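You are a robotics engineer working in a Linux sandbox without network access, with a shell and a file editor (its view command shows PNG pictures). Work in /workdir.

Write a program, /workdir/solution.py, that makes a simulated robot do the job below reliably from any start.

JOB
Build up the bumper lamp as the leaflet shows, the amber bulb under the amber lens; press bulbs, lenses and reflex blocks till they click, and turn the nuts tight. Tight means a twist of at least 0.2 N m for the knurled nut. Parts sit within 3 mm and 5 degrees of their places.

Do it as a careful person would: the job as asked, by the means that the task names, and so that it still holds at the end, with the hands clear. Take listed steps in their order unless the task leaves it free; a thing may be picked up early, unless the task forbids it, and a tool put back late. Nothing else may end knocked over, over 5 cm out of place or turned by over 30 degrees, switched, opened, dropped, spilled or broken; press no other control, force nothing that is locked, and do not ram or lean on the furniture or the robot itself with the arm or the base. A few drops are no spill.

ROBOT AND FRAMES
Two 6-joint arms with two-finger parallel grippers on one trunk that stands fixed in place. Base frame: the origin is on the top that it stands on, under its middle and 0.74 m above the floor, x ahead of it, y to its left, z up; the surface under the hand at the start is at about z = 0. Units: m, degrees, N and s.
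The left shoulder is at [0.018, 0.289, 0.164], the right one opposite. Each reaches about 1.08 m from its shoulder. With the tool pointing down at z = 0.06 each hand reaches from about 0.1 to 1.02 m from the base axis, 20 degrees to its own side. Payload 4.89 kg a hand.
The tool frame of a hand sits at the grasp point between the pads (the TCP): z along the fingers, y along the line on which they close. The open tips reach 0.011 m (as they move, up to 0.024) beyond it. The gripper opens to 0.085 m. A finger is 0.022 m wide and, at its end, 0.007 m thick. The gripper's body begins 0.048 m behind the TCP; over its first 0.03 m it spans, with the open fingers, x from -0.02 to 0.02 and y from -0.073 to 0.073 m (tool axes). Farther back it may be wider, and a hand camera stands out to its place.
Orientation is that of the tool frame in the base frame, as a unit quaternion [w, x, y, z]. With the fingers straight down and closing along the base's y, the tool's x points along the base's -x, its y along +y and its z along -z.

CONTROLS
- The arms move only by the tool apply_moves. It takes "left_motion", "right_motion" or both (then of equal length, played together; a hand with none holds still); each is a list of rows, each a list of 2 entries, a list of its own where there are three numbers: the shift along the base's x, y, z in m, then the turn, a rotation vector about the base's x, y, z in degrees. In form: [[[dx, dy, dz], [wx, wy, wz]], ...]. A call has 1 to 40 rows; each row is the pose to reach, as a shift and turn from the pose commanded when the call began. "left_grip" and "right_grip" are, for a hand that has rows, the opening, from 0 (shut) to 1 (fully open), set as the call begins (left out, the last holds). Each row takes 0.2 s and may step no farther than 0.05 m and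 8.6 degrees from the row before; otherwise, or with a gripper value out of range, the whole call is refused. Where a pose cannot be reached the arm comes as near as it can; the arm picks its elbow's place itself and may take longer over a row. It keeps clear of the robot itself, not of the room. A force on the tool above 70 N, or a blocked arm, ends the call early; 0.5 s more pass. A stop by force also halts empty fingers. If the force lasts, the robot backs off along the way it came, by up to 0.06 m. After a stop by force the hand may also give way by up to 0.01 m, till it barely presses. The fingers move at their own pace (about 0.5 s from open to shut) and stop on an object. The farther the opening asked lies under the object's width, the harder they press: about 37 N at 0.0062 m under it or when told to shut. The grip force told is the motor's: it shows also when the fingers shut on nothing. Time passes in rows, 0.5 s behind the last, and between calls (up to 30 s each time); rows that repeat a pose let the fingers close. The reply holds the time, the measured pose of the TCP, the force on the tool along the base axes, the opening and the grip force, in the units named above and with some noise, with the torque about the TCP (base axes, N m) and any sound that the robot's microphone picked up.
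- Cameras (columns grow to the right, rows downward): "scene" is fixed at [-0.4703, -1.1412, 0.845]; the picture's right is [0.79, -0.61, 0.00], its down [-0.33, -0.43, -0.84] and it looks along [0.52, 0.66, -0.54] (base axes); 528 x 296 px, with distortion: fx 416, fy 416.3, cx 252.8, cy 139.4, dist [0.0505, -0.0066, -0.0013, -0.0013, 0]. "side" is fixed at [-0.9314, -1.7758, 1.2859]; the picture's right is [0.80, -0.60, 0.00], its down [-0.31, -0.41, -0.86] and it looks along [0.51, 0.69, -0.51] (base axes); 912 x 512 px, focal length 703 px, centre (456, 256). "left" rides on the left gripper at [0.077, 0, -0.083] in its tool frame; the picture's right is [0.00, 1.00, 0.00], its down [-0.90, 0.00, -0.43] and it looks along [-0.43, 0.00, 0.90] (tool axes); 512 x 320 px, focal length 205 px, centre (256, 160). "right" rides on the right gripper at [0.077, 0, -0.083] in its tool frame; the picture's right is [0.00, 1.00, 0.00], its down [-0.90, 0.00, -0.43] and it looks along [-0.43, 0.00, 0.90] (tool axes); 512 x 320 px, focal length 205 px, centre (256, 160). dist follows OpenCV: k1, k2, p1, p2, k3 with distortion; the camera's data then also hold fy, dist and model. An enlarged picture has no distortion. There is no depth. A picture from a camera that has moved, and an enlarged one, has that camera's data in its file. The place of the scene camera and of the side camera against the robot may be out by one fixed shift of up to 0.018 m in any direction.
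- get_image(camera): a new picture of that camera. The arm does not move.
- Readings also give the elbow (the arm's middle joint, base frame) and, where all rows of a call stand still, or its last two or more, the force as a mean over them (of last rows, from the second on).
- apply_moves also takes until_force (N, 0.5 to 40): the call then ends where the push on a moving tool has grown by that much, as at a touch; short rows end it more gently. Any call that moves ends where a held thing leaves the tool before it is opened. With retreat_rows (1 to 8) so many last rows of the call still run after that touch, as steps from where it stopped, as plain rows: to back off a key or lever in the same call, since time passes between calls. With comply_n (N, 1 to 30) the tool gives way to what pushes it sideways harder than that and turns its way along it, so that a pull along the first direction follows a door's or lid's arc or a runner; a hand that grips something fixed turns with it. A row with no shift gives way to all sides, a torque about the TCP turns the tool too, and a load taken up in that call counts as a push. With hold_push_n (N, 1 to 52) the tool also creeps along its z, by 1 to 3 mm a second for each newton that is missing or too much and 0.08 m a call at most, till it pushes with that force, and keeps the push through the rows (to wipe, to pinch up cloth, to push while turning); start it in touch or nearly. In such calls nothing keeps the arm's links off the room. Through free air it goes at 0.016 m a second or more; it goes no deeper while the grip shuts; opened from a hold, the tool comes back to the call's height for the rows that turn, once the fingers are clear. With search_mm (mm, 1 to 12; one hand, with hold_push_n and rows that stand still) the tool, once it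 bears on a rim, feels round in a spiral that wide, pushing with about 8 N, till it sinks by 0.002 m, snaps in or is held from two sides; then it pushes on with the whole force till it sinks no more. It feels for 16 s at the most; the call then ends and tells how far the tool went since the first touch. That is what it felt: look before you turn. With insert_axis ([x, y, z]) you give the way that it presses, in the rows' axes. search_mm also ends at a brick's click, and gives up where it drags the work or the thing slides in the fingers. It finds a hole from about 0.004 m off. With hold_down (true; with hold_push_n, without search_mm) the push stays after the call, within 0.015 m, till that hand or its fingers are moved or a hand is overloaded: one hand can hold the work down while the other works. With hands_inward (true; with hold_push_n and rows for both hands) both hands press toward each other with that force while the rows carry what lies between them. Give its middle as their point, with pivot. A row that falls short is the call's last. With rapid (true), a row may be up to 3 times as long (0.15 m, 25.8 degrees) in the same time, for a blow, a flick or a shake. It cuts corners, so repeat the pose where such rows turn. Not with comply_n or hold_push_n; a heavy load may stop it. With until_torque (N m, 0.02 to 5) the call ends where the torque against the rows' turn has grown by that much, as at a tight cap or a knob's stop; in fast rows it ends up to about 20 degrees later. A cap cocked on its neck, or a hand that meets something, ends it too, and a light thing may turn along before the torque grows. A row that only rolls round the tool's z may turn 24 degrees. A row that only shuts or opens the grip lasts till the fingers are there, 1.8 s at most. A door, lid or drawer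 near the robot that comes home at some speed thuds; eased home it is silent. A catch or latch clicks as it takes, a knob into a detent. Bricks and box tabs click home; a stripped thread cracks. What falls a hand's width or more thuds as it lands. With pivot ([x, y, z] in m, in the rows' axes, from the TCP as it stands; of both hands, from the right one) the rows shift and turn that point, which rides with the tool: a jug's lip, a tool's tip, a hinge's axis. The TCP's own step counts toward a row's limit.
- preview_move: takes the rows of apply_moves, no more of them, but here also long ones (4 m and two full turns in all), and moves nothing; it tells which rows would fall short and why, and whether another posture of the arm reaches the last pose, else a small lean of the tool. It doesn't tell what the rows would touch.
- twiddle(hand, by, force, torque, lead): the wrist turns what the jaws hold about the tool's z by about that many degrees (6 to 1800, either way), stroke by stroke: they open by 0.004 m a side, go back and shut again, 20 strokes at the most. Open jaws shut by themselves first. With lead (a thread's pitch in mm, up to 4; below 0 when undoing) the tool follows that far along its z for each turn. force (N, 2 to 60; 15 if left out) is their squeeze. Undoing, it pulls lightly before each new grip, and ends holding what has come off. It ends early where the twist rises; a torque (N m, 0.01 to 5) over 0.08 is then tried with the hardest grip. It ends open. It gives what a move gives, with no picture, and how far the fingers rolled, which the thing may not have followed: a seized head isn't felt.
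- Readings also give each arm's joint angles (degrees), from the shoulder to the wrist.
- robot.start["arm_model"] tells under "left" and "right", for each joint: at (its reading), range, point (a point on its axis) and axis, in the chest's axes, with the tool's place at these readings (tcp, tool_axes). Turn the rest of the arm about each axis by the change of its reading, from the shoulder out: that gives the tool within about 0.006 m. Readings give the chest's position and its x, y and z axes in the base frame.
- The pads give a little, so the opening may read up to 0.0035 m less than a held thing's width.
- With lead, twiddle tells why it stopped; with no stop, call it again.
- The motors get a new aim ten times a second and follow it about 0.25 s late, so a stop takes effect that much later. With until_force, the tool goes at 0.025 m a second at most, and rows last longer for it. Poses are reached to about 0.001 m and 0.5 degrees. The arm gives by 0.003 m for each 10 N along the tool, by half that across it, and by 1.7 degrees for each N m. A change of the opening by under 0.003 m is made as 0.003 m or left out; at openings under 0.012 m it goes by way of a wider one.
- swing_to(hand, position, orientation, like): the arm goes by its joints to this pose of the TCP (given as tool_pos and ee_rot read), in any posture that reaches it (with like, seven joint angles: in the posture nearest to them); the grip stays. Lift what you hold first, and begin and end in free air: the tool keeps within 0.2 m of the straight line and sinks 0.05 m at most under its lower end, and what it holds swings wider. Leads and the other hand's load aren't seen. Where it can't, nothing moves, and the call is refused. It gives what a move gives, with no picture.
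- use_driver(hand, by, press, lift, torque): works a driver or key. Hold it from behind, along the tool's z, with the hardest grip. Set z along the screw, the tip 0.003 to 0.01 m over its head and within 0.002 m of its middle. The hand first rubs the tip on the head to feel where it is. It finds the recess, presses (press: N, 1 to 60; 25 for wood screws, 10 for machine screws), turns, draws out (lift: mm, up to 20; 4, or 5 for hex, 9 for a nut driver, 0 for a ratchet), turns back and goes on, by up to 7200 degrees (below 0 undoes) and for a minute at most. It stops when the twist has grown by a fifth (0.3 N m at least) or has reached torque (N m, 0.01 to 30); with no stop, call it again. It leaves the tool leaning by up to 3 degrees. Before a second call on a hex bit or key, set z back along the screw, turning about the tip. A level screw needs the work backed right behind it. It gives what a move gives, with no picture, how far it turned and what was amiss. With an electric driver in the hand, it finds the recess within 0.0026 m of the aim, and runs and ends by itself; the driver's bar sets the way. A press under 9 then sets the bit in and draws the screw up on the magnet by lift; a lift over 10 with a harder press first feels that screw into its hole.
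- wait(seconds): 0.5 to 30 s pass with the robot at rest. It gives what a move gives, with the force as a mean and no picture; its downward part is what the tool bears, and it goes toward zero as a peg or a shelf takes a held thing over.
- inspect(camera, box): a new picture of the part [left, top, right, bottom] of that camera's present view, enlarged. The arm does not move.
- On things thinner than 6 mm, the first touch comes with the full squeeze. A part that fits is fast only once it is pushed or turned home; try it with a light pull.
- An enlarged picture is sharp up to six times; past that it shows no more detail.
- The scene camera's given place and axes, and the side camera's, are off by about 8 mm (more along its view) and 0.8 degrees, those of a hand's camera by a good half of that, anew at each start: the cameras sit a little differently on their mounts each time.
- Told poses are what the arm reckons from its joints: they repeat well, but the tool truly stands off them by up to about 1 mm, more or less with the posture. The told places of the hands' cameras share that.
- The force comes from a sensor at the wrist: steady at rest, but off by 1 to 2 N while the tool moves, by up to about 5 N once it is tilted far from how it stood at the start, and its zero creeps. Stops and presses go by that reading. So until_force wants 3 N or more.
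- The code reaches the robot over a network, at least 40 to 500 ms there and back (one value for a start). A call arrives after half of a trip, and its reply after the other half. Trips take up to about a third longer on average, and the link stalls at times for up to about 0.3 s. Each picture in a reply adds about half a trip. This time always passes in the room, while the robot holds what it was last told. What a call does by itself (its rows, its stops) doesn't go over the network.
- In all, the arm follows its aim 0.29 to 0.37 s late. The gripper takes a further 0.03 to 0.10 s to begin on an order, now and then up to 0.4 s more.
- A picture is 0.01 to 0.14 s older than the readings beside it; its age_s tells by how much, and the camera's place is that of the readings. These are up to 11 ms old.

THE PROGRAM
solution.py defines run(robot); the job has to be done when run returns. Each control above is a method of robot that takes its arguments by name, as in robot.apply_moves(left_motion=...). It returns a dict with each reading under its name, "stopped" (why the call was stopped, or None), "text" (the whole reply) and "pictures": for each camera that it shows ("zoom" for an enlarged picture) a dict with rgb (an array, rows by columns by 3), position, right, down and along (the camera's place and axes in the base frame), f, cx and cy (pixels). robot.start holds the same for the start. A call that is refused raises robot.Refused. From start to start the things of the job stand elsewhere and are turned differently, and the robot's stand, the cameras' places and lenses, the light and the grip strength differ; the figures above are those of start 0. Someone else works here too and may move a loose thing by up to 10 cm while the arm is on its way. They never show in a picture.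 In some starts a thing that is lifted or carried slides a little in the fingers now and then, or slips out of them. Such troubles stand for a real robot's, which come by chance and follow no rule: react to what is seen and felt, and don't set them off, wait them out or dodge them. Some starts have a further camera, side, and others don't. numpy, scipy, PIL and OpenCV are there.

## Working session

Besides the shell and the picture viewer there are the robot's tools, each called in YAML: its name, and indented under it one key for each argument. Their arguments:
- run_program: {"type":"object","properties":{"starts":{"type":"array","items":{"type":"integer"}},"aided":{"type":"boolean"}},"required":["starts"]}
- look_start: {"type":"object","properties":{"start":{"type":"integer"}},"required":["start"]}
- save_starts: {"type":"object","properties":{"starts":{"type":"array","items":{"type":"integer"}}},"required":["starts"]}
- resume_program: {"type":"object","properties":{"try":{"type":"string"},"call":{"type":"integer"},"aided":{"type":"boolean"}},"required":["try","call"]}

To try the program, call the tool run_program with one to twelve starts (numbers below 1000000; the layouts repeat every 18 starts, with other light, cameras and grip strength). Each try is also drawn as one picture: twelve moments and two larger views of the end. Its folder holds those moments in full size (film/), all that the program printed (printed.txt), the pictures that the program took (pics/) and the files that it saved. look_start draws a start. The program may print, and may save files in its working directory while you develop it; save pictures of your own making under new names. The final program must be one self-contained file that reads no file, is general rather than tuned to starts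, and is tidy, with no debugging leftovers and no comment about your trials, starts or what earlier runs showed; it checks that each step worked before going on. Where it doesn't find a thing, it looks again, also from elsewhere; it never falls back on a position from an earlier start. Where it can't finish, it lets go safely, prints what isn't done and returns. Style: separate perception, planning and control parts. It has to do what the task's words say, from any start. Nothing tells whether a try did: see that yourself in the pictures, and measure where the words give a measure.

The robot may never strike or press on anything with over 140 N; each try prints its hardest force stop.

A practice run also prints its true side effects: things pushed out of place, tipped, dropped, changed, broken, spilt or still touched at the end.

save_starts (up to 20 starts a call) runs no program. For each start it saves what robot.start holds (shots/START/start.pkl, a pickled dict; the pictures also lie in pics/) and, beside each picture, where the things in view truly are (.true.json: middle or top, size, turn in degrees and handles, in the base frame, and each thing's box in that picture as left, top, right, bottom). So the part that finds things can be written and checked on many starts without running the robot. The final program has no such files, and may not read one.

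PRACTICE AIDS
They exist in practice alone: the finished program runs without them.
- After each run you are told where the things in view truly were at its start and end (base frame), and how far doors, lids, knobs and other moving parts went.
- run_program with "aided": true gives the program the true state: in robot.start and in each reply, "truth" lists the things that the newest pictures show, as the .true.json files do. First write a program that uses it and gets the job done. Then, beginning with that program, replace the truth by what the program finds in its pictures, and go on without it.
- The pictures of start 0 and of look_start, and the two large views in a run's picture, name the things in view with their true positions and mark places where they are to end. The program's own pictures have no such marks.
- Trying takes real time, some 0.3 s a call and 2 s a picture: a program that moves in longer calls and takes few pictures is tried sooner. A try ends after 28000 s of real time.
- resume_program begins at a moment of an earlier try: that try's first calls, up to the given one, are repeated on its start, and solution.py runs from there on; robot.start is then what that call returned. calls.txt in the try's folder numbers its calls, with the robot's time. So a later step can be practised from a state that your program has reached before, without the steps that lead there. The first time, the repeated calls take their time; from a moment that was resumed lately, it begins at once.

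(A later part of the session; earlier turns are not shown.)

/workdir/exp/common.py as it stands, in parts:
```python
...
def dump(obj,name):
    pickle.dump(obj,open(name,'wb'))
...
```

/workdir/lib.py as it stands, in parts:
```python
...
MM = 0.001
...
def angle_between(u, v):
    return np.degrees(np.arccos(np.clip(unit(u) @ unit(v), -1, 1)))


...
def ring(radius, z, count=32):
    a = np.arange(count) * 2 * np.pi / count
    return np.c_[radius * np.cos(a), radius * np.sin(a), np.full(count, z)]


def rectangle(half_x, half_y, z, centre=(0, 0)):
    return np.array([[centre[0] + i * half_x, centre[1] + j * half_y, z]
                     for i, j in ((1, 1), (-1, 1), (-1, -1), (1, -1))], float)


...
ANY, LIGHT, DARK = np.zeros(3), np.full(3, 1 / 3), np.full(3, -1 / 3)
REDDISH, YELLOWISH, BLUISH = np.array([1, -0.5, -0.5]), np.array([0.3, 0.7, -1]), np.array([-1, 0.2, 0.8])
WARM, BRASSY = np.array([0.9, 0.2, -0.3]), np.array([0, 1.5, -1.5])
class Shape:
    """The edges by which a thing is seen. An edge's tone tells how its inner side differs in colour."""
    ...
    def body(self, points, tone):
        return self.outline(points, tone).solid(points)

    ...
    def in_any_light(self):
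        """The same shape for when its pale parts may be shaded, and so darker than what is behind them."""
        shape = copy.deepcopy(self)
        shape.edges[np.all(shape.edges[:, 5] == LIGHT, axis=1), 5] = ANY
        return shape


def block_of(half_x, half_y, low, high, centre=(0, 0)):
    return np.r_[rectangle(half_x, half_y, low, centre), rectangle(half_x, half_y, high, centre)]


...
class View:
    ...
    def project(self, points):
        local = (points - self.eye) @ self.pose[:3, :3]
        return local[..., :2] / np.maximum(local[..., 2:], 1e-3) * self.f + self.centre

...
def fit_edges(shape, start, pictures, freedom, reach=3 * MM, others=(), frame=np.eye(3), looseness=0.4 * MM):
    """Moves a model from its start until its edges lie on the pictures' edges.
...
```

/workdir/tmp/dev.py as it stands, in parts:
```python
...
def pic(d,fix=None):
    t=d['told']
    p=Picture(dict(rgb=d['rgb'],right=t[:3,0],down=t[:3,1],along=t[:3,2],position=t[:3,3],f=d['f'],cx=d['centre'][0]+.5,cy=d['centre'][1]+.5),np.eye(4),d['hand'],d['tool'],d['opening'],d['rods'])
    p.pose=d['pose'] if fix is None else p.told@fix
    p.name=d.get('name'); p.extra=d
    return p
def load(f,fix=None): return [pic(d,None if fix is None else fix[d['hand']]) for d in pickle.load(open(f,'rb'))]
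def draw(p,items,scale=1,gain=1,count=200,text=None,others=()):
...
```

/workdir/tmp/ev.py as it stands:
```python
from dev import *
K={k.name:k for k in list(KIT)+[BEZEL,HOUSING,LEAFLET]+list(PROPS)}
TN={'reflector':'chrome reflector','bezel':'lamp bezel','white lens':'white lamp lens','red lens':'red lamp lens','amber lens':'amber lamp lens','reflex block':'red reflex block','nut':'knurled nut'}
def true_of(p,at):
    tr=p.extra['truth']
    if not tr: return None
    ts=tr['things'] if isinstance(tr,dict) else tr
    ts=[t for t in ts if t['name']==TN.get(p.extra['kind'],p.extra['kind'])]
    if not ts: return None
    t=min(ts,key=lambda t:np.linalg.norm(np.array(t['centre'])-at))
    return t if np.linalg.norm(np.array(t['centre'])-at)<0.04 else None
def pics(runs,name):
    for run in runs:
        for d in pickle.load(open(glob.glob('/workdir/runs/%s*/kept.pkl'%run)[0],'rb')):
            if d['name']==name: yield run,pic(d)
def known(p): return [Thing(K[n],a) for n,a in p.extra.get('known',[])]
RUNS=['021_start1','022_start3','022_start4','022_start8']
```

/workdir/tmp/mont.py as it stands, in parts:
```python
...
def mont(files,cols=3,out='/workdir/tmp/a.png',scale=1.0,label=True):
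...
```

```bash
cd /workdir; awk '/===== clear bulb/,/===== white lens/' runs/023_start24/log.txt | grep -v -E " down False|STATE" | cut -c1-190 | head -190
```

```text
 337 #152 ===== clear bulb -64
 337 #152 leg clear bulb (right True 5.862 0.006 [-17.4 -4.6 19.7 -16.0 124.2 8.3] [250.9 84.9 50.1 0.1 0.1 90.0])
 354 #158 refit clear bulb 0.9488 0.9333 [-1.5 0.8 0.1 -0.7 0.1 -0.2]
 358 #161 shut 0.0192 0.02
 365 #164 in hand 0.8766 0.575 [0.9 0.4 0.5 0.8 -0.0 0.4]
 370 #167 pushed [0.1 -0.3 0.0 0.1 0.1 -0.1] [0 1.2 3.9]
 376 #171 seated 0.6812 0.8042 [-0.3 0.1 1.4 -0.2 1.1 -0.4]
 379 #173 touch [-0.1 0.7 1.1 -0.1 -0.2 -0.2]
 383 #174 press 25 [0.5 0.4 -0.0 0.1 0.2 -0.2] 0
 384 #175 ===== clear bulb 0
 386 #175 leg clear bulb (left False 12.8 0.006 [17.7 4.8 7.5 11.9 -89.4 11.9] [420.0 340.0 10.0 -55.4 -82.7 -75.1])
 401 #180 refit clear bulb 0.9874 0.875 [0.1 0.3 -0.0 0.2 0.2 0.2]
 405 #183 shut 0.014 0.02
 407 #185 TROUBLE the clear bulb was not gripped as planned
 412 #188 spot [0.416 0.408 0.012] (clear bulb 0.9783 0.9208 [413.9 400.8 10.1 -98.5 -32.0 -86.4])
 412 #188 ADD clear bulb [413.9 400.8 10.1 -98.5 -32.0 -86.4] [0.966 -0.2584 -0.006503] (clear bulb [0.8629 -1.194 0.1339] -39 90)
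 412 #188 leg clear bulb (left True 3.419 0.006 [15.3 -4.1 23.8 -163.1 21.4 59.4] [250.8 148.9 50.1 0.1 0.1 90.0])
 415 #190 refit clear bulb 0.9794 0.9083 [-0.8 0.1 0.1 -0.0 -0.6 -0.1]
 418 #193 shut 0.0192 0.02
 428 #197 in hand 0.8467 0.5542 [-0.2 0.5 -1.1 -0.1 -0.0 -0.1]
 433 #200 pushed [1.0 0.6 7.7 -0.1 -0.1 0.1] [-0.2 0.2 -0.6]
 435 #201 pushed [0.8 0.3 7.8 0.1 -0.1 -0.1] [0.7 0.7 -0.6]
 437 #203 in hand 0.8001 0.5583 [-0.0 -0.1 0.6 -0.1 -0.0 -0.1]
 444 #206 pushed [0.5 0.6 0.1 -0.4 0.1 0.1] [-0.2 -0.3 6.3]
 451 #210 seated 0.7229 0.7917 [0.2 -0.2 1.7 0.0 0.7 -0.0]
 454 #212 touch [0.1 0.0 1.5 0.2 0.1 -0.3]
 458 #213 press 25 [1.0 0.0 0.4 0.2 -0.1 0.2] 0
 460 #214 ===== amber bulb 64
 461 #214 leg amber bulb (left False 16.9 0.006 [8.9 15.7 -4.7 28.9 -49.6 55.6] [260.0 -120.0 10.0 42.7 -84.1 -52.1])
 464 #216 refit amber bulb 0.7268 0.9292 [-0.1 -0.5 -0.2 1.8 -0.2 -0.3]
 469 #219 shut 0.02 0.02
 476 #222 in hand 0.6392 0.4208 [-0.3 -0.9 -0.0 -1.9 -0.0 -1.2]
 481 #225 set down True [0.3 -0.2 0.2 0.1 -0.0 -0.2]
 483 #227 leg amber bulb (right True 3.931 0.006 [8.3 14.6 22.6 128.4 74.8 -53.2] [250.8 212.9 50.1 -0.1 0.1 -89.9])
 498 #232 refit amber bulb 0.7579 0.9208 [-0.6 0.7 -0.3 -138.9 14.2 0.7]
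 502 #235 shut 0.02 0.02
 513 #239 in hand 0.6234 0.6292 [0.1 0.4 0.1 -0.0 -0.0 0.2]
 518 #242 pushed [-0.5 0.2 8.7 0.2 -0.3 -0.3] [1.7 -0.8 1.8]
 520 #243 pushed [-0.5 1.0 8.7 0.0 -0.2 0.2] [1.9 -0.9 2]
 522 #245 in hand 0.534 0.6292 [0.1 0.6 -0.7 1.2 0.0 1.3]
 526 #248 pushed [-0.1 -0.0 9.2 0.2 -0.1 -0.2] [1.3 -0.6 2.1]
 529 #249 pushed [-0.3 -0.2 9.1 0.3 -0.3 0.1] [2.1 -0.7 2.4]
 551 #250 searched [2.1 0.1 6.5 0.3 -0.3 2.7]
 553 #252 in hand 0.4199 0.5792 [-0.9 0.6 -1.6 1.2 0.0 1.1]
 558 #255 pushed [-0.2 -0.6 6.8 0.0 -0.2 0.0] [2.2 -1.2 2]
 560 #256 pushed [-0.1 0.1 6.7 0.2 -0.5 -0.1] [2.1 -0.9 2.2]
 585 #257 searched [1.0 2.3 5.6 0.4 -0.2 2.0]
 587 #259 in hand 0.5099 0.5875 [-2.6 -2.5 1.8 -4.1 0.0 -4.1]
 592 #262 pushed [0.3 0.8 6.8 0.3 -0.4 -0.2] [2.6 -1 2.1]
 594 #263 pushed [0.5 0.3 6.9 0.0 -0.2 0.2] [1.8 -0.8 1.8]
 615 #264 searched [3.7 0.4 5.5 0.1 0.2 -0.3]
 616 #265 TROUBLE the amber bulb would not go into its seat
 620 #265 leg amber bulb None
 628 #268 leg amber bulb (left True 0.2569 0.006 [1.0 0.0 28.8 -0.0 -180.0 -0.0] [250.8 212.9 50.1 0.1 0.1 90.0])
 642 #273 refit amber bulb 0.1722 0.7542 [-2.5 -1.3 0.0 2.4 1.9 -4.0]
 642 #273 TROUBLE the amber bulb is not where it was
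 648 #277 spot [0.308 0.228 0.012] (amber bulb 0.7234 0.5708 [299.4 229.2 9.9 -45.3 78.8 -24.1])
 654 #279 spot [0.2994 0.2292 0.009943] (amber bulb 0.7171 0.6708 [305.2 238.2 10.0 -11.8 -93.3 50.5])
 662 #282 spot [0.3052 0.2382 0.01001] (amber bulb 0.5645 0.6458 [305.2 226.8 10.0 -113.8 -28.9 115.5])
 686 #282 fallen (amber bulb 0.605 0.6889 [294.6 229.1 19.3 -8.7 71.5 13.9])
 686 #282 ADD amber bulb [294.6 229.1 19.3 -8.7 71.5 13.9] [-0.9497 0.01904 0.3126] (amber bulb [-11.35 -4.887 -4.653] -75 109)
 686 #282 leg amber bulb (left True 2.362 0.006 [-14.8 0.3 25.0 1.5 145.0 -0.5] [250.8 212.9 50.1 0.1 0.1 90.0])
 703 #284 refit amber bulb 0.7166 0.7 [-1.3 0.0 -9.2 20.4 24.1 4.6]
 705 #284 leg amber bulb (left True 15.88 0.003 [-20.9 10.8 18.1 29.7 122.2 -15.5] [250.8 212.9 51.6 -0.1 0.1 -89.9])
 708 #286 refit amber bulb 0.7353 0.6333 [0.1 -0.1 1.2 86.5 19.2 3.5]
 708 #286 leg amber bulb (right True 10.41 0.006 [7.9 16.2 19.7 117.6 73.6 -61.2] [250.8 212.9 53.1 -0.1 0.1 -89.9])
 720 #290 refit amber bulb 0.7504 0.6333 [-0.5 1.7 1.1 2.5 -5.6 0.7]
 725 #293 shut 0.02 0.02
 733 #296 in hand 0.1986 0.6042 [-1.2 0.0 -2.3 0.0 -0.0 0.0]
 739 #299 pushed [0.1 0.2 -2.3 0.0 0.2 0.1] [-0.8 1.3 0.6]
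 743 #303 seated 0.1835 0.7958 [-1.7 0.1 1.3 -1.7 1.2 -0.2]
 743 #303 TROUBLE the amber bulb does not stand in its seat
 759 #313 changes ([0.248 0.224 0.0562] [0.304 0.664 0.012])
 762 #315 spot [0.248 0.224 0.0562] None
 764 #317 spot [0.248 0.224 0.0562] None
 768 #320 spot [0.248 0.224 0.0562] None
 800 #320 fallen (amber bulb 0.5896 0.8792 [243.2 225.8 47.4 105.7 -33.5 115.9])
 800 #320 ADD amber bulb [243.2 225.8 47.4 105.7 -33.5 115.9] [0.9948 -0.07185 0.07188] (amber bulb [1.162 -1.194 -0.5679] 59 91)
 802 #320 leg amber bulb (left True 16.42 0.006 [15.8 -1.1 23.8 -167.7 6.0 61.0] [250.8 212.9 51.6 -0.1 0.1 -89.9])
 813 #322 refit amber bulb 0.7033 0.8708 [-0.9 0.4 -1.3 2.0 -3.7 0.2]
 814 #324 down True [-0.6 -0.0 3.9 -0.0 -0.4 0.3]
 815 #325 TROUBLE the amber bulb could not be reached: the fingers met something
 825 #334 changes ([0.252 0.224 0.0562] [0.304 0.664 0.012])
 827 #336 spot [0.252 0.224 0.0562] None
 829 #338 spot [0.252 0.224 0.0562] None
 832 #340 spot [0.252 0.224 0.0562] None
 859 #340 fallen (amber bulb 0.5134 0.8958 [241.7 228.9 47.6 -55.9 93.6 -92.7])
 859 #340 ADD amber bulb [241.7 228.9 47.6 -55.9 93.6 -92.7] [0.06303 -0.997 -0.04413] (amber bulb [-0.2597 0.919 -0.3989] 58 90)
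 861 #340 leg amber bulb (left True 12.99 0.003 [1.4 -21.5 23.6 -107.8 101.2 39.2] [250.8 212.9 50.1 0.1 0.1 90.0])
 880 #346 refit amber bulb 0.9946 0.1042 [-12.0 4.7 -37.6 -2.2 -1.6 -1.0]
 881 #346 leg amber bulb None
 881 #346 TROUBLE the amber bulb lies where no grasp was found for it
 892 #355 changes ([0.252 0.224 0.0562] [0.304 0.664 0.012] [0.164 0.564 0.012])
 894 #357 spot [0.252 0.224 0.0562] None
 897 #359 spot [0.252 0.224 0.0562] None
 899 #361 spot [0.252 0.224 0.0562] None
 922 #361 fallen (amber bulb 0.5065 0.9097 [241.8 229.0 47.9 82.2 48.2 42.7])
 922 #361 ADD amber bulb [241.8 229.0 47.9 82.2 48.2 42.7] [-0.04466 0.9982 -0.04024] (amber bulb [-0.2341 0.9774 -0.1486] 58 90)
 924 #361 leg amber bulb (left True 12.6 0.003 [-1.0 21.5 23.6 101.5 106.1 -36.9] [250.8 212.9 50.1 -0.1 0.1 -89.9])
 946 #367 refit amber bulb 0.9905 0.1083 [-12.3 4.5 -37.8 -2.5 -1.1 -1.1]
 946 #367 leg amber bulb None
 946 #367 TROUBLE the amber bulb lies where no grasp was found for it
 959 #376 changes ([0.252 0.224 0.0562] [0.308 0.66 0.012])
 961 #378 spot [0.252 0.224 0.0562] None
 963 #380 spot [0.252 0.224 0.0562] None
 965 #382 spot [0.252 0.224 0.0562] None
 991 #382 fallen (amber bulb 0.5151 0.9056 [241.8 228.9 47.8 79.0 52.5 37.8])
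 991 #382 ADD amber bulb [241.8 228.9 47.8 79.0 52.5 37.8] [-0.1562 0.9868 -0.04377] (amber bulb [-0.1505 0.8617 -0.1806] 58 90)
 993 #382 leg amber bulb (left True 12.82 0.003 [-3.5 22.2 21.9 91.7 107.3 -38.0] [250.8 212.9 50.1 -0.1 0.1 -89.9])
1016 #388 refit amber bulb 0.994 0.1 [-9.9 3.7 -37.8 -1.2 -2.2 0.7]
1016 #388 leg amber bulb None
1016 #388 TROUBLE the amber bulb lies where no grasp was found for it
1027 #397 changes ([0.252 0.224 0.0562] [0.304 0.664 0.012])
1029 #399 spot [0.252 0.224 0.0562] None
1031 #401 spot [0.252 0.224 0.0562] None
1033 #403 spot [0.252 0.224 0.0562] None
1053 #403 fallen (amber bulb 0.4972 0.9097 [242.0 229.2 48.1 82.1 47.1 44.8])
1072 #408 spot [0.304 0.664 0.012] None
1074 #410 spot [0.304 0.664 0.012] None
1076 #412 spot [0.304 0.664 0.012] None
1095 #412 fallen (amber bulb 0 0.9014 [292.3 643.6 20.4 -38.0 138.6 60.9])
1107 #415 spot [0.232 0.2326 0.0419] None
1109 #417 spot [0.232 0.2326 0.0419] None
1114 #420 spot [0.232 0.2326 0.0419] None
1134 #420 fallen (amber bulb 0.6043 0.8847 [243.4 227.4 47.5 106.3 -33.4 113.2])
1134 #420 ADD amber bulb [243.4 227.4 47.5 106.3 -33.4 113.2] [0.9977 -0.04794 0.04864] (amber bulb [1.368 -0.6022 -0.4578] 58 90)
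1136 #420 leg amber bulb (left True 17.94 0.006 [15.8 -0.8 23.8 -168.2 4.0 61.2] [250.8 212.9 51.6 -0.1 0.1 -89.9])
1149 #422 refit amber bulb 0.62 0.8708 [-1.0 0.9 -1.0 3.1 -1.9 -0.3]
1151 #424 down True [0.2 -0.2 4.5 0.2 0.0 -0.3]
1152 #425 TROUBLE the amber bulb could not be reached: the fingers met something
1163 #434 changes ([0.252 0.224 0.0562] [0.304 0.664 0.012])
1165 #436 spot [0.252 0.224 0.0562] None
1168 #438 spot [0.252 0.224 0.0562] None
1170 #440 spot [0.252 0.224 0.0562] None
1192 #440 fallen (amber bulb 0.5176 0.9014 [241.8 229.3 47.6 82.2 47.9 42.0])
1192 #440 ADD amber bulb [241.8 229.3 47.6 82.2 47.9 42.0] [-0.05035 0.998 -0.03873] (amber bulb [-0.1961 0.3281 -0.4245] 57 90)
1194 #440 leg amber bulb (left True 12.79 0.003 [-1.1 21.5 23.6 101.1 106.4 -36.8] [250.8 212.9 50.1 -0.1 0.1 -89.9])
1217 #446 refit amber bulb 0.9923 0.1 [-11.8 4.3 -37.6 -2.2 -1.3 -0.9]
1217 #446 leg amber bulb None
1217 #446 TROUBLE the amber bulb lies where no grasp was found for it
1230 #455 changes ([0.252 0.224 0.0562] [0.304 0.664 0.012])
1233 #457 spot [0.252 0.224 0.0562] None
1235 #459 spot [0.252 0.224 0.0562] None
1237 #461 spot [0.252 0.224 0.0562] None
1258 #461 fallen (amber bulb 0.518 0.9056 [242.1 229.2 47.5 82.0 47.8 42.3])
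1258 #461 ADD amber bulb [242.1 229.2 47.5 82.0 47.8 42.3] [-0.04812 0.9982 -0.0346] (amber bulb [0.1114 0.1909 -0.4606] 57 90)
1259 #461 leg amber bulb (left True 12.76 0.003 [-1.0 21.5 23.6 101.3 106.3 -36.9] [250.8 212.9 50.1 -0.1 0.1 -89.9])
1282 #467 refit amber bulb 0.7563 0.9083 [-0.2 -0.7 -1.0 -4.1 1.6 -0.4]
1286 #470 shut 0.02 0.02
1293 #473 in hand 0.7275 0.6583 [-0.1 0.6 -0.9 -1.5 -0.2 2.0]
1298 #476 pushed [-0.1 -0.0 -0.8 0.3 0.0 -0.4] [-0.8 0 6.6]
1302 #480 seated 0.8053 0.6583 [-1.1 0.2 -0.7 -0.9 1.5 -1.3]
1304 #482 touch [0.5 0.1 1.6 -0.1 -0.5 -0.0]
1307 #483 press 25 [0.1 0.0 0.3 0.0 -0.0 -0.1] 0
1308 #484 ===== white lens -64
```

```bash
cd /workdir/tmp; cat > t8.py <<'E'
from ev import *
ims=[]
for run,calls in (('023_start32',(198,205,211)),('023_start24',(216,222,232,239))):
    for name in ('refit','held'):
        for _,p in pics([run],name):
            if p.extra['call'] in calls:
                k=K[p.extra['kind']]; print(run,p.extra['call'],true_of(p,p.extra['at'][:3,3]), p.extra['start'][2,:3],p.extra['at'][2,:3])
                ims+=[draw(p,[],gain=2.0,text='%s %d'%(run,p.extra['call'])),draw(p,[(k.shape,p.extra['start'])],gain=2.0,text='start'),draw(p,[(k.shape,p.extra['at'])],gain=2,text='fit')]
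mont(ims[:9],3); mont(ims[9:],3,out='/workdir/tmp/b.png')
E
python3 t8.py
```

```text
023_start32 198 {'name': 'amber bulb', 'centre': [0.346, 0.248, 0.01], 'size': [0.02, 0.02, 0.042], 'yaw': 114.0, 'tilt': 90, 'foot_top_z': [-0.003, 0.022]} [-0.8  0.6  0. ] [ 0.97  0.25 -0.01]
023_start32 205 {'name': 'amber bulb', 'centre': [0.25, 0.014, 0.089], 'size': [0.02, 0.02, 0.042], 'yaw': 121.0, 'tilt': 1, 'foot_top_z': [0.068, 0.11]} [0. 0. 1.] [0. 0. 1.]
023_start32 211 {'name': 'amber bulb', 'centre': [0.25, 0.014, 0.076], 'size': [0.02, 0.02, 0.042], 'yaw': 120.0, 'tilt': 1, 'foot_top_z': [0.055, 0.097]} [-0.   -0.01  1.  ] [-0.   -0.01  1.  ]
023_start24 216 {'name': 'amber bulb', 'centre': [0.209, 0.367, 0.01], 'size': [0.02, 0.02, 0.042], 'yaw': 80.0, 'tilt': 96, 'foot_top_z': [-0.006, 0.026]} [ 0.49  0.87 -0.  ] [ 0.47  0.89 -0.  ]
023_start24 232 {'name': 'amber bulb', 'centre': [0.259, -0.12, 0.01], 'size': [0.02, 0.02, 0.042], 'yaw': 81.0, 'tilt': 96, 'foot_top_z': [-0.006, 0.026]} [ 0.49  0.87 -0.  ] [ 0.19 -0.98 -0.  ]
023_start24 222 {'name': 'amber bulb', 'centre': [0.26, -0.119, 0.06], 'size': [0.02, 0.02, 0.042], 'yaw': 81.0, 'tilt': 96, 'foot_top_z': [0.044, 0.076]} [ 0.49  0.87 -0.  ] [ 0.46  0.89 -0.  ]
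023_start24 239 {'name': 'amber bulb', 'centre': [0.25, 0.215, 0.088], 'size': [0.02, 0.02, 0.042], 'yaw': -50.0, 'tilt': 5, 'foot_top_z': [0.066, 0.11]} [ 0. -0.  1.] [-0. -0.  1.]
```

View /workdir/tmp/a.png

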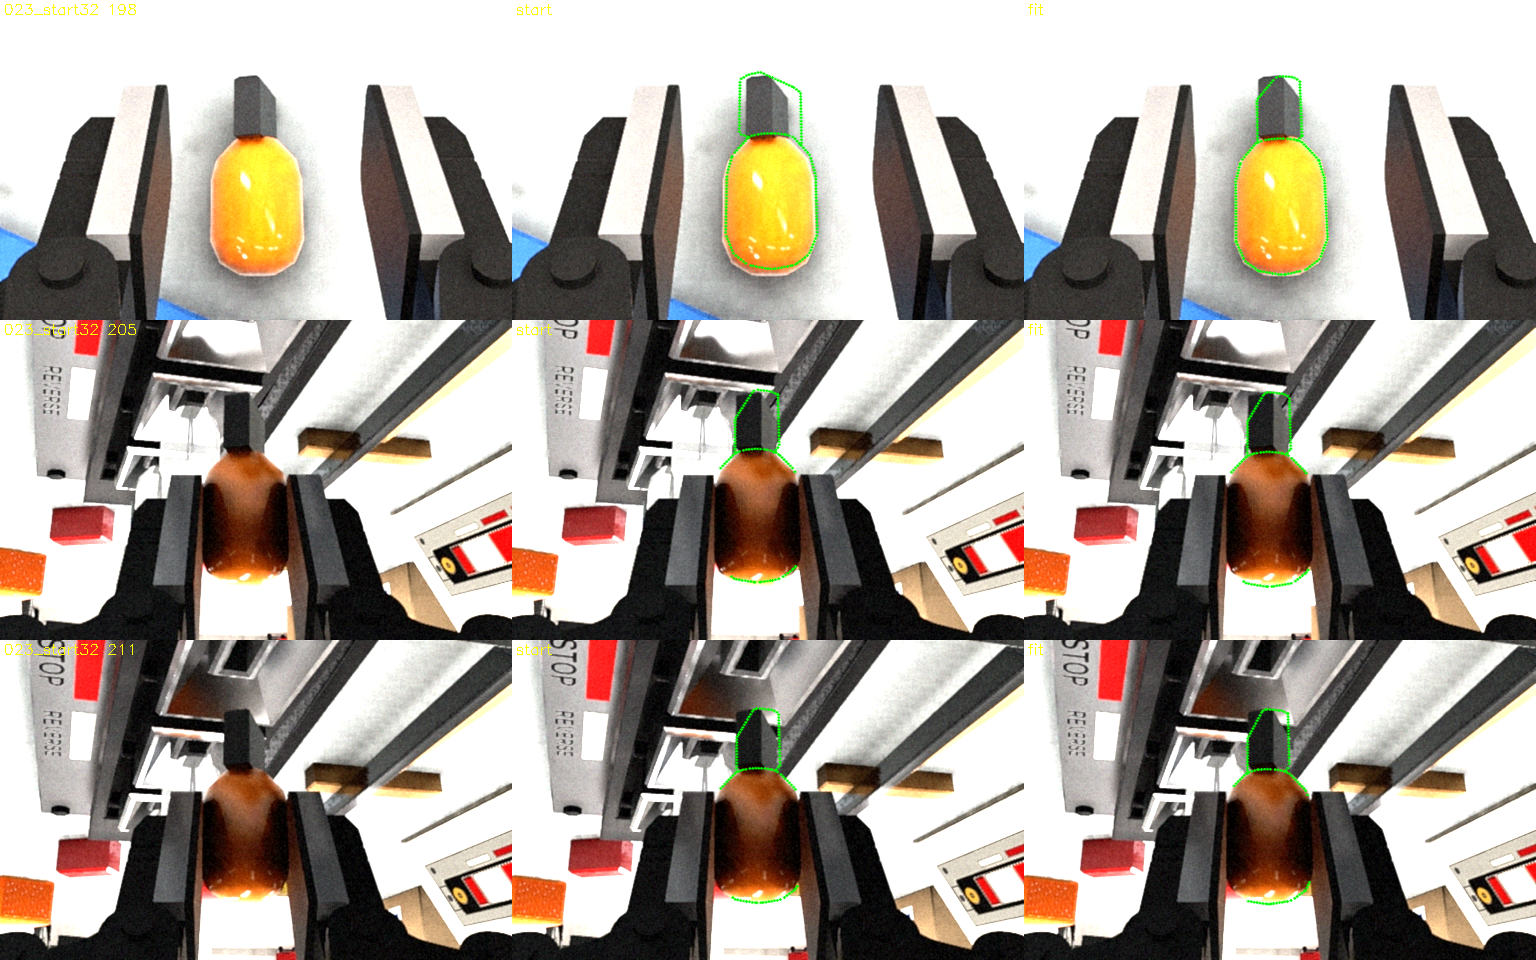

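View /workdir/tmp/b.png

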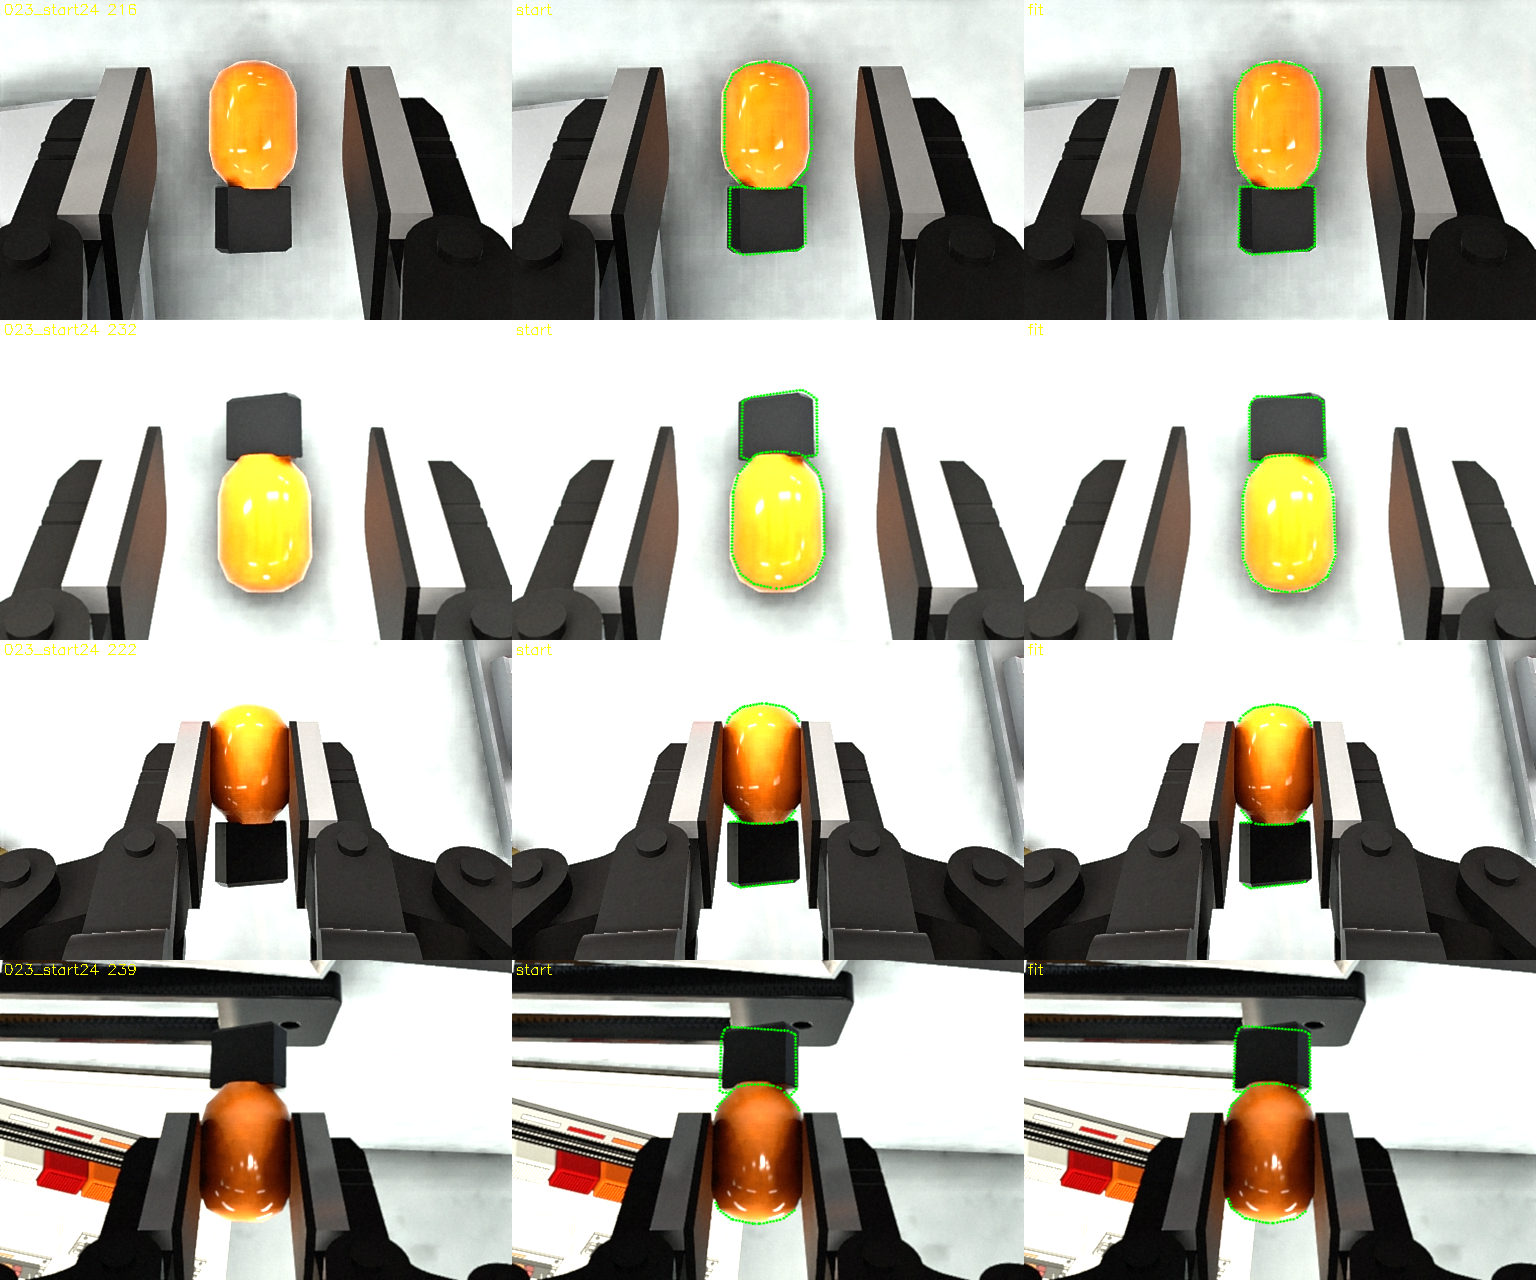

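```bash
cd /workdir/tmp; ls ../runs | tail -30; ls ../shots | head -30; python3 - <<'E'
import json,glob
for d in sorted(glob.glob('/workdir/shots/*'),key=lambda s:int(s.split('/')[-1])):
    seen={}
    for f in glob.glob(d+'/pics/*.true.json'):
        j=json.load(open(f)); ts=j['things'] if isinstance(j,dict) else j
        for t in ts:
            if 'bulb' in t['name'] and 'stand' not in t['name']: seen[tuple(t['centre'])]=(t['name'][0],t['tilt'],t['centre'][2])
    print(d.split('/')[-1],list(seen.values()))
E
```

```text
011_start16
011_start31
011_start4
011_start50
011_start6
011_start7
011_start8
011_start9
012_start7
013_start7
014_start7
015_start7
016_start7
017_start7
018_start7
019_start7
020_start0
020_start1
020_start2
020_start3
021_start1
022_start3
022_start4
022_start8
023_start20
023_start23
023_start24
023_start25
023_start26
023_start32
0
1
10
11
12
13
14
15
16
17
2
3
4
5
6
7
8
9
0 [('a', 90, 0.01), ('c', 90, 0.01), ('c', 90, 0.01)]
1 [('a', 90, 0.01), ('c', 90, 0.01), ('c', 90, 0.01)]
2 [('a', 90, 0.01), ('c', 90, 0.01), ('c', 90, 0.01)]
3 [('a', 90, 0.01), ('c', 90, 0.01), ('c', 90, 0.01)]
4 [('a', 90, 0.01), ('c', 90, 0.01), ('c', 90, 0.01)]
5 [('a', 90, 0.01), ('c', 90, 0.01), ('c', 90, 0.01)]
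6 [('a', 96, 0.01), ('c', 90, 0.01), ('c', 90, 0.01)]
7 [('a', 90, 0.01), ('c', 90, 0.01), ('c', 100, 0.012)]
8 [('a', 90, 0.01), ('c', 90, 0.01), ('c', 90, 0.01)]
9 [('a', 90, 0.01), ('c', 90, 0.01), ('c', 90, 0.01)]
10 [('a', 90, 0.01), ('c', 90, 0.01), ('c', 90, 0.01)]
11 [('a', 90, 0.01), ('c', 90, 0.01), ('c', 90, 0.01)]
12 [('a', 90, 0.01), ('c', 90, 0.01), ('c', 90, 0.01)]
13 [('a', 90, 0.01), ('c', 90, 0.01), ('c', 90, 0.01)]
14 [('a', 90, 0.01), ('c', 90, 0.01), ('c', 90, 0.01)]
15 [('a', 90, 0.01), ('c', 90, 0.01), ('c', 90, 0.01)]
16 [('a', 90, 0.01), ('c', 90, 0.01), ('c', 101, 0.012)]
17 [('a', 90, 0.01), ('c', 90, 0.01), ('c', 90, 0.01)]
```

```bash
cd /workdir/tmp; sed -i "s/^RUNS=.*/RUNS=['021_start1','022_start3','022_start4','022_start8']+['023_start%d'%k for k in (26,20,23,24,25,32)]/" ev.py
cat > mkb.py <<'E'
from ev import *
out=[]
for run in RUNS:
    ds=pickle.load(open(glob.glob('/workdir/runs/%s*/kept.pkl'%run)[0],'rb')); last=None
    for d in ds:
        if d['name']=='refit' and 'bulb' in d['kind']: last=d
        elif d['name']=='held' and 'bulb' in d['kind'] and last is not None:
            p=pic(d); t=true_of(p,d['start'][:3,3]); tr=true_of(pic(last),last['at'][:3,3])
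            e=None
            if t and d['start'][2,2]>.9:
                yaw=np.degrees(np.arctan2(d['start'][1,0],d['start'][0,0])); e=(yaw-t['yaw']+90)%180-90
            out.append((run,last,d,e,t,tr)); last=None
            print(run,d['call'],d['kind'],'roll err',e and round(e),'tilt held',t and t['tilt'],'lying',tr and (tr['tilt'],tr['centre'][2]),'fit tilt %.0f'%angle_between(out[-1][1]['at'][:3,2],Z))
pickle.dump(out,open('bulbs.pkl','wb'))
E
python3 mkb.py
```

```text
021_start1 303 clear bulb roll err -2 tilt held 6 lying (86, 0.047) fit tilt 85
021_start1 345 clear bulb roll err None tilt held 90 lying (90, 0.01) fit tilt 90
021_start1 390 clear bulb roll err None tilt held 96 lying (115, 0.053) fit tilt 109
021_start1 404 clear bulb roll err 1 tilt held 1 lying (90, 0.01) fit tilt 90
021_start1 449 amber bulb roll err None tilt held 96 lying (96, 0.01) fit tilt 90
021_start1 488 amber bulb roll err 0 tilt held 1 lying (90, 0.01) fit tilt 90
022_start3 152 clear bulb roll err 0 tilt held 1 lying (90, 0.01) fit tilt 90
022_start3 173 clear bulb roll err None tilt held 90 lying (90, 0.01) fit tilt 90
022_start3 187 clear bulb roll err 0 tilt held 0 lying (90, 0.01) fit tilt 90
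022_start3 214 amber bulb roll err 0 tilt held 1 lying (90, 0.01) fit tilt 90
022_start4 189 clear bulb roll err 1 tilt held 1 lying (90, 0.01) fit tilt 90
022_start4 216 clear bulb roll err None tilt held 89 lying (90, 0.01) fit tilt 90
022_start4 230 clear bulb roll err 1 tilt held 1 lying (90, 0.01) fit tilt 90
022_start4 258 amber bulb roll err None tilt held 90 lying (90, 0.01) fit tilt 90
022_start4 271 amber bulb roll err 0 tilt held 1 lying (90, 0.01) fit tilt 91
022_start8 202 clear bulb roll err -1 tilt held 1 lying (90, 0.01) fit tilt 90
022_start8 224 clear bulb roll err None tilt held 90 lying (90, 0.01) fit tilt 90
022_start8 237 clear bulb roll err 0 tilt held 1 lying (90, 0.01) fit tilt 90
022_start8 262 amber bulb roll err 0 tilt held 0 lying (90, 0.01) fit tilt 90
023_start26 142 clear bulb roll err 0 tilt held 2 lying (90, 0.01) fit tilt 90
023_start26 173 clear bulb roll err None tilt held 90 lying (90, 0.01) fit tilt 90
023_start26 186 clear bulb roll err 1 tilt held 1 lying (90, 0.01) fit tilt 90
023_start26 210 amber bulb roll err -4 tilt held 1 lying (90, 0.01) fit tilt 90
023_start20 143 clear bulb roll err 1 tilt held 2 lying (90, 0.01) fit tilt 90
023_start20 162 clear bulb roll err None tilt held 90 lying (90, 0.01) fit tilt 90
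023_start20 176 clear bulb roll err 0 tilt held 0 lying (90, 0.01) fit tilt 90
023_start20 197 amber bulb roll err -2 tilt held 0 lying (90, 0.01) fit tilt 90
023_start23 147 clear bulb roll err 1 tilt held 0 lying (90, 0.01) fit tilt 90
023_start23 167 clear bulb roll err 1 tilt held 1 lying (90, 0.01) fit tilt 90
023_start23 189 amber bulb roll err 31 tilt held 1 lying (90, 0.01) fit tilt 90
023_start23 229 amber bulb roll err -2 tilt held 1 lying (90, 0.01) fit tilt 90
023_start24 164 clear bulb roll err 1 tilt held 1 lying (90, 0.01) fit tilt 90
023_start24 197 clear bulb roll err -1 tilt held 0 lying (90, 0.01) fit tilt 90
023_start24 222 amber bulb roll err None tilt held 96 lying (96, 0.01) fit tilt 90
023_start24 239 amber bulb roll err -40 tilt held 5 lying (96, 0.01) fit tilt 90
023_start24 296 amber bulb roll err 28 tilt held 171 lying (109, 0.024) fit tilt 79
023_start24 473 amber bulb roll err 0 tilt held 3 lying (90, 0.048) fit tilt 91
023_start25 139 clear bulb roll err 1 tilt held 3 lying (90, 0.01) fit tilt 90
023_start25 168 clear bulb roll err -3 tilt held 3 lying (100, 0.012) fit tilt 100
023_start25 193 amber bulb roll err 0 tilt held 1 lying (90, 0.01) fit tilt 90
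023_start32 151 clear bulb roll err 0 tilt held 0 lying (90, 0.01) fit tilt 90
023_start32 178 clear bulb roll err 0 tilt held 1 lying (90, 0.01) fit tilt 90
023_start32 205 amber bulb roll err -31 tilt held 1 lying (90, 0.01) fit tilt 90
023_start32 252 amber bulb roll err -18 tilt held 5 lying (58, 0.047) fit tilt 54
023_start32 321 amber bulb roll err -22 tilt held 7 lying (58, 0.047) fit tilt 50
023_start32 364 amber bulb roll err -15 tilt held 5 lying (58, 0.047) fit tilt 53
023_start32 421 amber bulb roll err -2 tilt held 5 lying (58, 0.047) fit tilt 53
```

```bash
cd /workdir/tmp; cat > t9.py <<'E'
from ev import *
B=pickle.load(open('bulbs.pkl','rb'))
def mk(tone,d,glass=True):
    profile = ((5.5, 14), (8.9-d, 18+.4*d), (9.95-d, 22), (9.95-d, 35), (8.1-.8*d, 39.1-.6*d), (5.3-.5*d, 41.1-d), (1, 42-d))
    shape = Shape(21).body(np.r_[rectangle(6.8, 1.8, 0), block_of(8, 3, 1.2, 13.9)], DARK)
    return shape.body(np.concatenate([ring(radius, z, 20) for radius, z in profile]), tone)
cands=[(n,d,mk(t,d)) for n,t in (('Y',YELLOWISH),('any',ANY),('warm',WARM)) for d in (0,.25,.5)]
print([c[:2] for c in cands])
for run,r,h,e,t,tr in B:
    if r['kind']!='amber bulb': continue
    p,q=pic(r),pic(h)
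    print(run,r['call'],e and round(e),' '.join('%.2f'%fit_edges(s,r['at'],[p],[.001]*3+[2]*3,1.5*MM,known(p)).score for _,_,s in cands),'|',' '.join('%.2f'%fit_edges(s.in_any_light(),h['at'],[q],[.001]*3+[2]*3,1.5*MM).score for _,_,s in cands))
E
python3 t9.py
cat > t10.py <<'E'
from ev import *
B=pickle.load(open('bulbs.pkl','rb'))
ims=[]
for run,r,h,e,t,tr in B:
    if r['kind']!='amber bulb': continue
    p=pic(r); c=p.project(r['at'][:3,3]).astype(int)
    im=draw(p,[],scale=2,gain=1.3); x,y=np.clip(c*2-[150,220],0,None); ims.append(im[y:y+440,x:x+300])
mont(ims[:15],5)
E
python3 t10.py
```

```text
[('Y', 0), ('Y', 0.25), ('Y', 0.5), ('any', 0), ('any', 0.25), ('any', 0.5), ('warm', 0), ('warm', 0.25), ('warm', 0.5)]
021_start1 443 None 0.76 0.82 0.73 0.87 0.78 0.74 0.84 0.81 0.68 | 0.54 0.43 0.46 0.71 0.56 0.50 0.40 0.37 0.48
021_start1 482 0 0.75 0.90 0.89 0.89 0.92 0.80 0.89 0.72 0.71 | 0.71 0.68 0.69 0.86 0.86 0.84 0.69 0.67 0.66
022_start3 208 0 0.82 0.85 0.84 0.91 0.75 0.63 0.93 0.77 0.58 | 0.65 0.66 0.61 0.67 0.61 0.66 0.44 0.39 0.37
022_start4 252 None 0.82 0.86 0.87 0.84 0.87 0.79 0.88 0.85 0.61 | 0.81 0.88 0.84 0.84 0.85 0.87 0.77 0.68 0.63
022_start4 265 0 0.84 0.88 0.87 0.95 0.77 0.71 0.95 0.93 0.60 | 0.68 0.68 0.66 0.78 0.68 0.62 0.66 0.53 0.50
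022_start8 256 0 0.84 0.87 0.86 0.95 0.94 0.62 0.97 0.97 0.63 | 0.67 0.68 0.62 0.73 0.65 0.64 0.62 0.54 0.41
023_start26 204 -4 0.81 0.89 0.84 0.95 0.90 0.77 0.95 0.92 0.70 | 0.64 0.60 0.53 0.67 0.54 0.58 0.50 0.41 0.43
023_start20 190 -2 0.90 0.93 0.91 0.94 0.90 0.87 0.95 0.98 0.76 | 0.79 0.77 0.75 0.87 0.90 0.84 0.70 0.67 0.56
023_start23 182 31 0.80 0.80 0.80 0.83 0.63 0.77 0.86 0.82 0.65 | 0.54 0.54 0.47 0.63 0.53 0.58 0.44 0.41 0.33
023_start23 223 -2 0.80 0.86 0.84 0.90 0.77 0.74 0.94 0.93 0.70 | 0.77 0.78 0.71 0.83 0.78 0.74 0.54 0.53 0.45
023_start24 216 None 0.74 0.93 0.93 0.89 0.90 0.80 0.89 0.75 0.69 | 0.67 0.73 0.77 0.81 0.87 0.91 0.74 0.70 0.53
023_start24 232 -40 0.76 0.84 0.86 0.85 0.82 0.67 0.86 0.84 0.65 | 0.62 0.62 0.56 0.73 0.62 0.63 0.49 0.40 0.40
023_start24 290 28 0.76 0.68 0.46 0.63 0.50 0.45 0.58 0.43 0.42 | 0.20 0.18 0.17 0.24 0.21 0.21 0.11 0.09 0.06
023_start24 467 0 0.74 0.75 0.72 0.73 0.65 0.48 0.71 0.67 0.48 | 0.76 0.72 0.59 0.89 0.88 0.82 0.65 0.64 0.60
023_start25 187 0 0.84 0.89 0.88 0.94 0.88 0.88 0.93 0.94 0.68 | 0.74 0.70 0.60 0.84 0.79 0.71 0.64 0.49 0.48
023_start32 198 -31 0.77 0.76 0.76 0.79 0.71 0.68 0.80 0.52 0.50 | 0.58 0.56 0.47 0.55 0.53 0.52 0.41 0.37 0.33
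023_start32 245 -18 0.78 0.77 0.74 0.86 0.74 0.49 0.85 0.81 0.44 | 0.56 0.53 0.45 0.63 0.53 0.59 0.47 0.40 0.41
023_start32 315 -22 0.75 0.79 0.70 0.73 0.71 0.45 0.72 0.67 0.42 | 0.47 0.46 0.30 0.48 0.51 0.49 0.27 0.23 0.21
023_start32 358 -15 0.85 0.83 0.79 0.78 0.65 0.49 0.78 0.67 0.44 | 0.55 0.49 0.42 0.53 0.54 0.51 0.35 0.40 0.38
023_start32 415 -2 0.87 0.85 0.81 0.84 0.52 0.47 0.83 0.75 0.46 | 0.70 0.65 0.54 0.70 0.69 0.67 0.62 0.49 0.39
```

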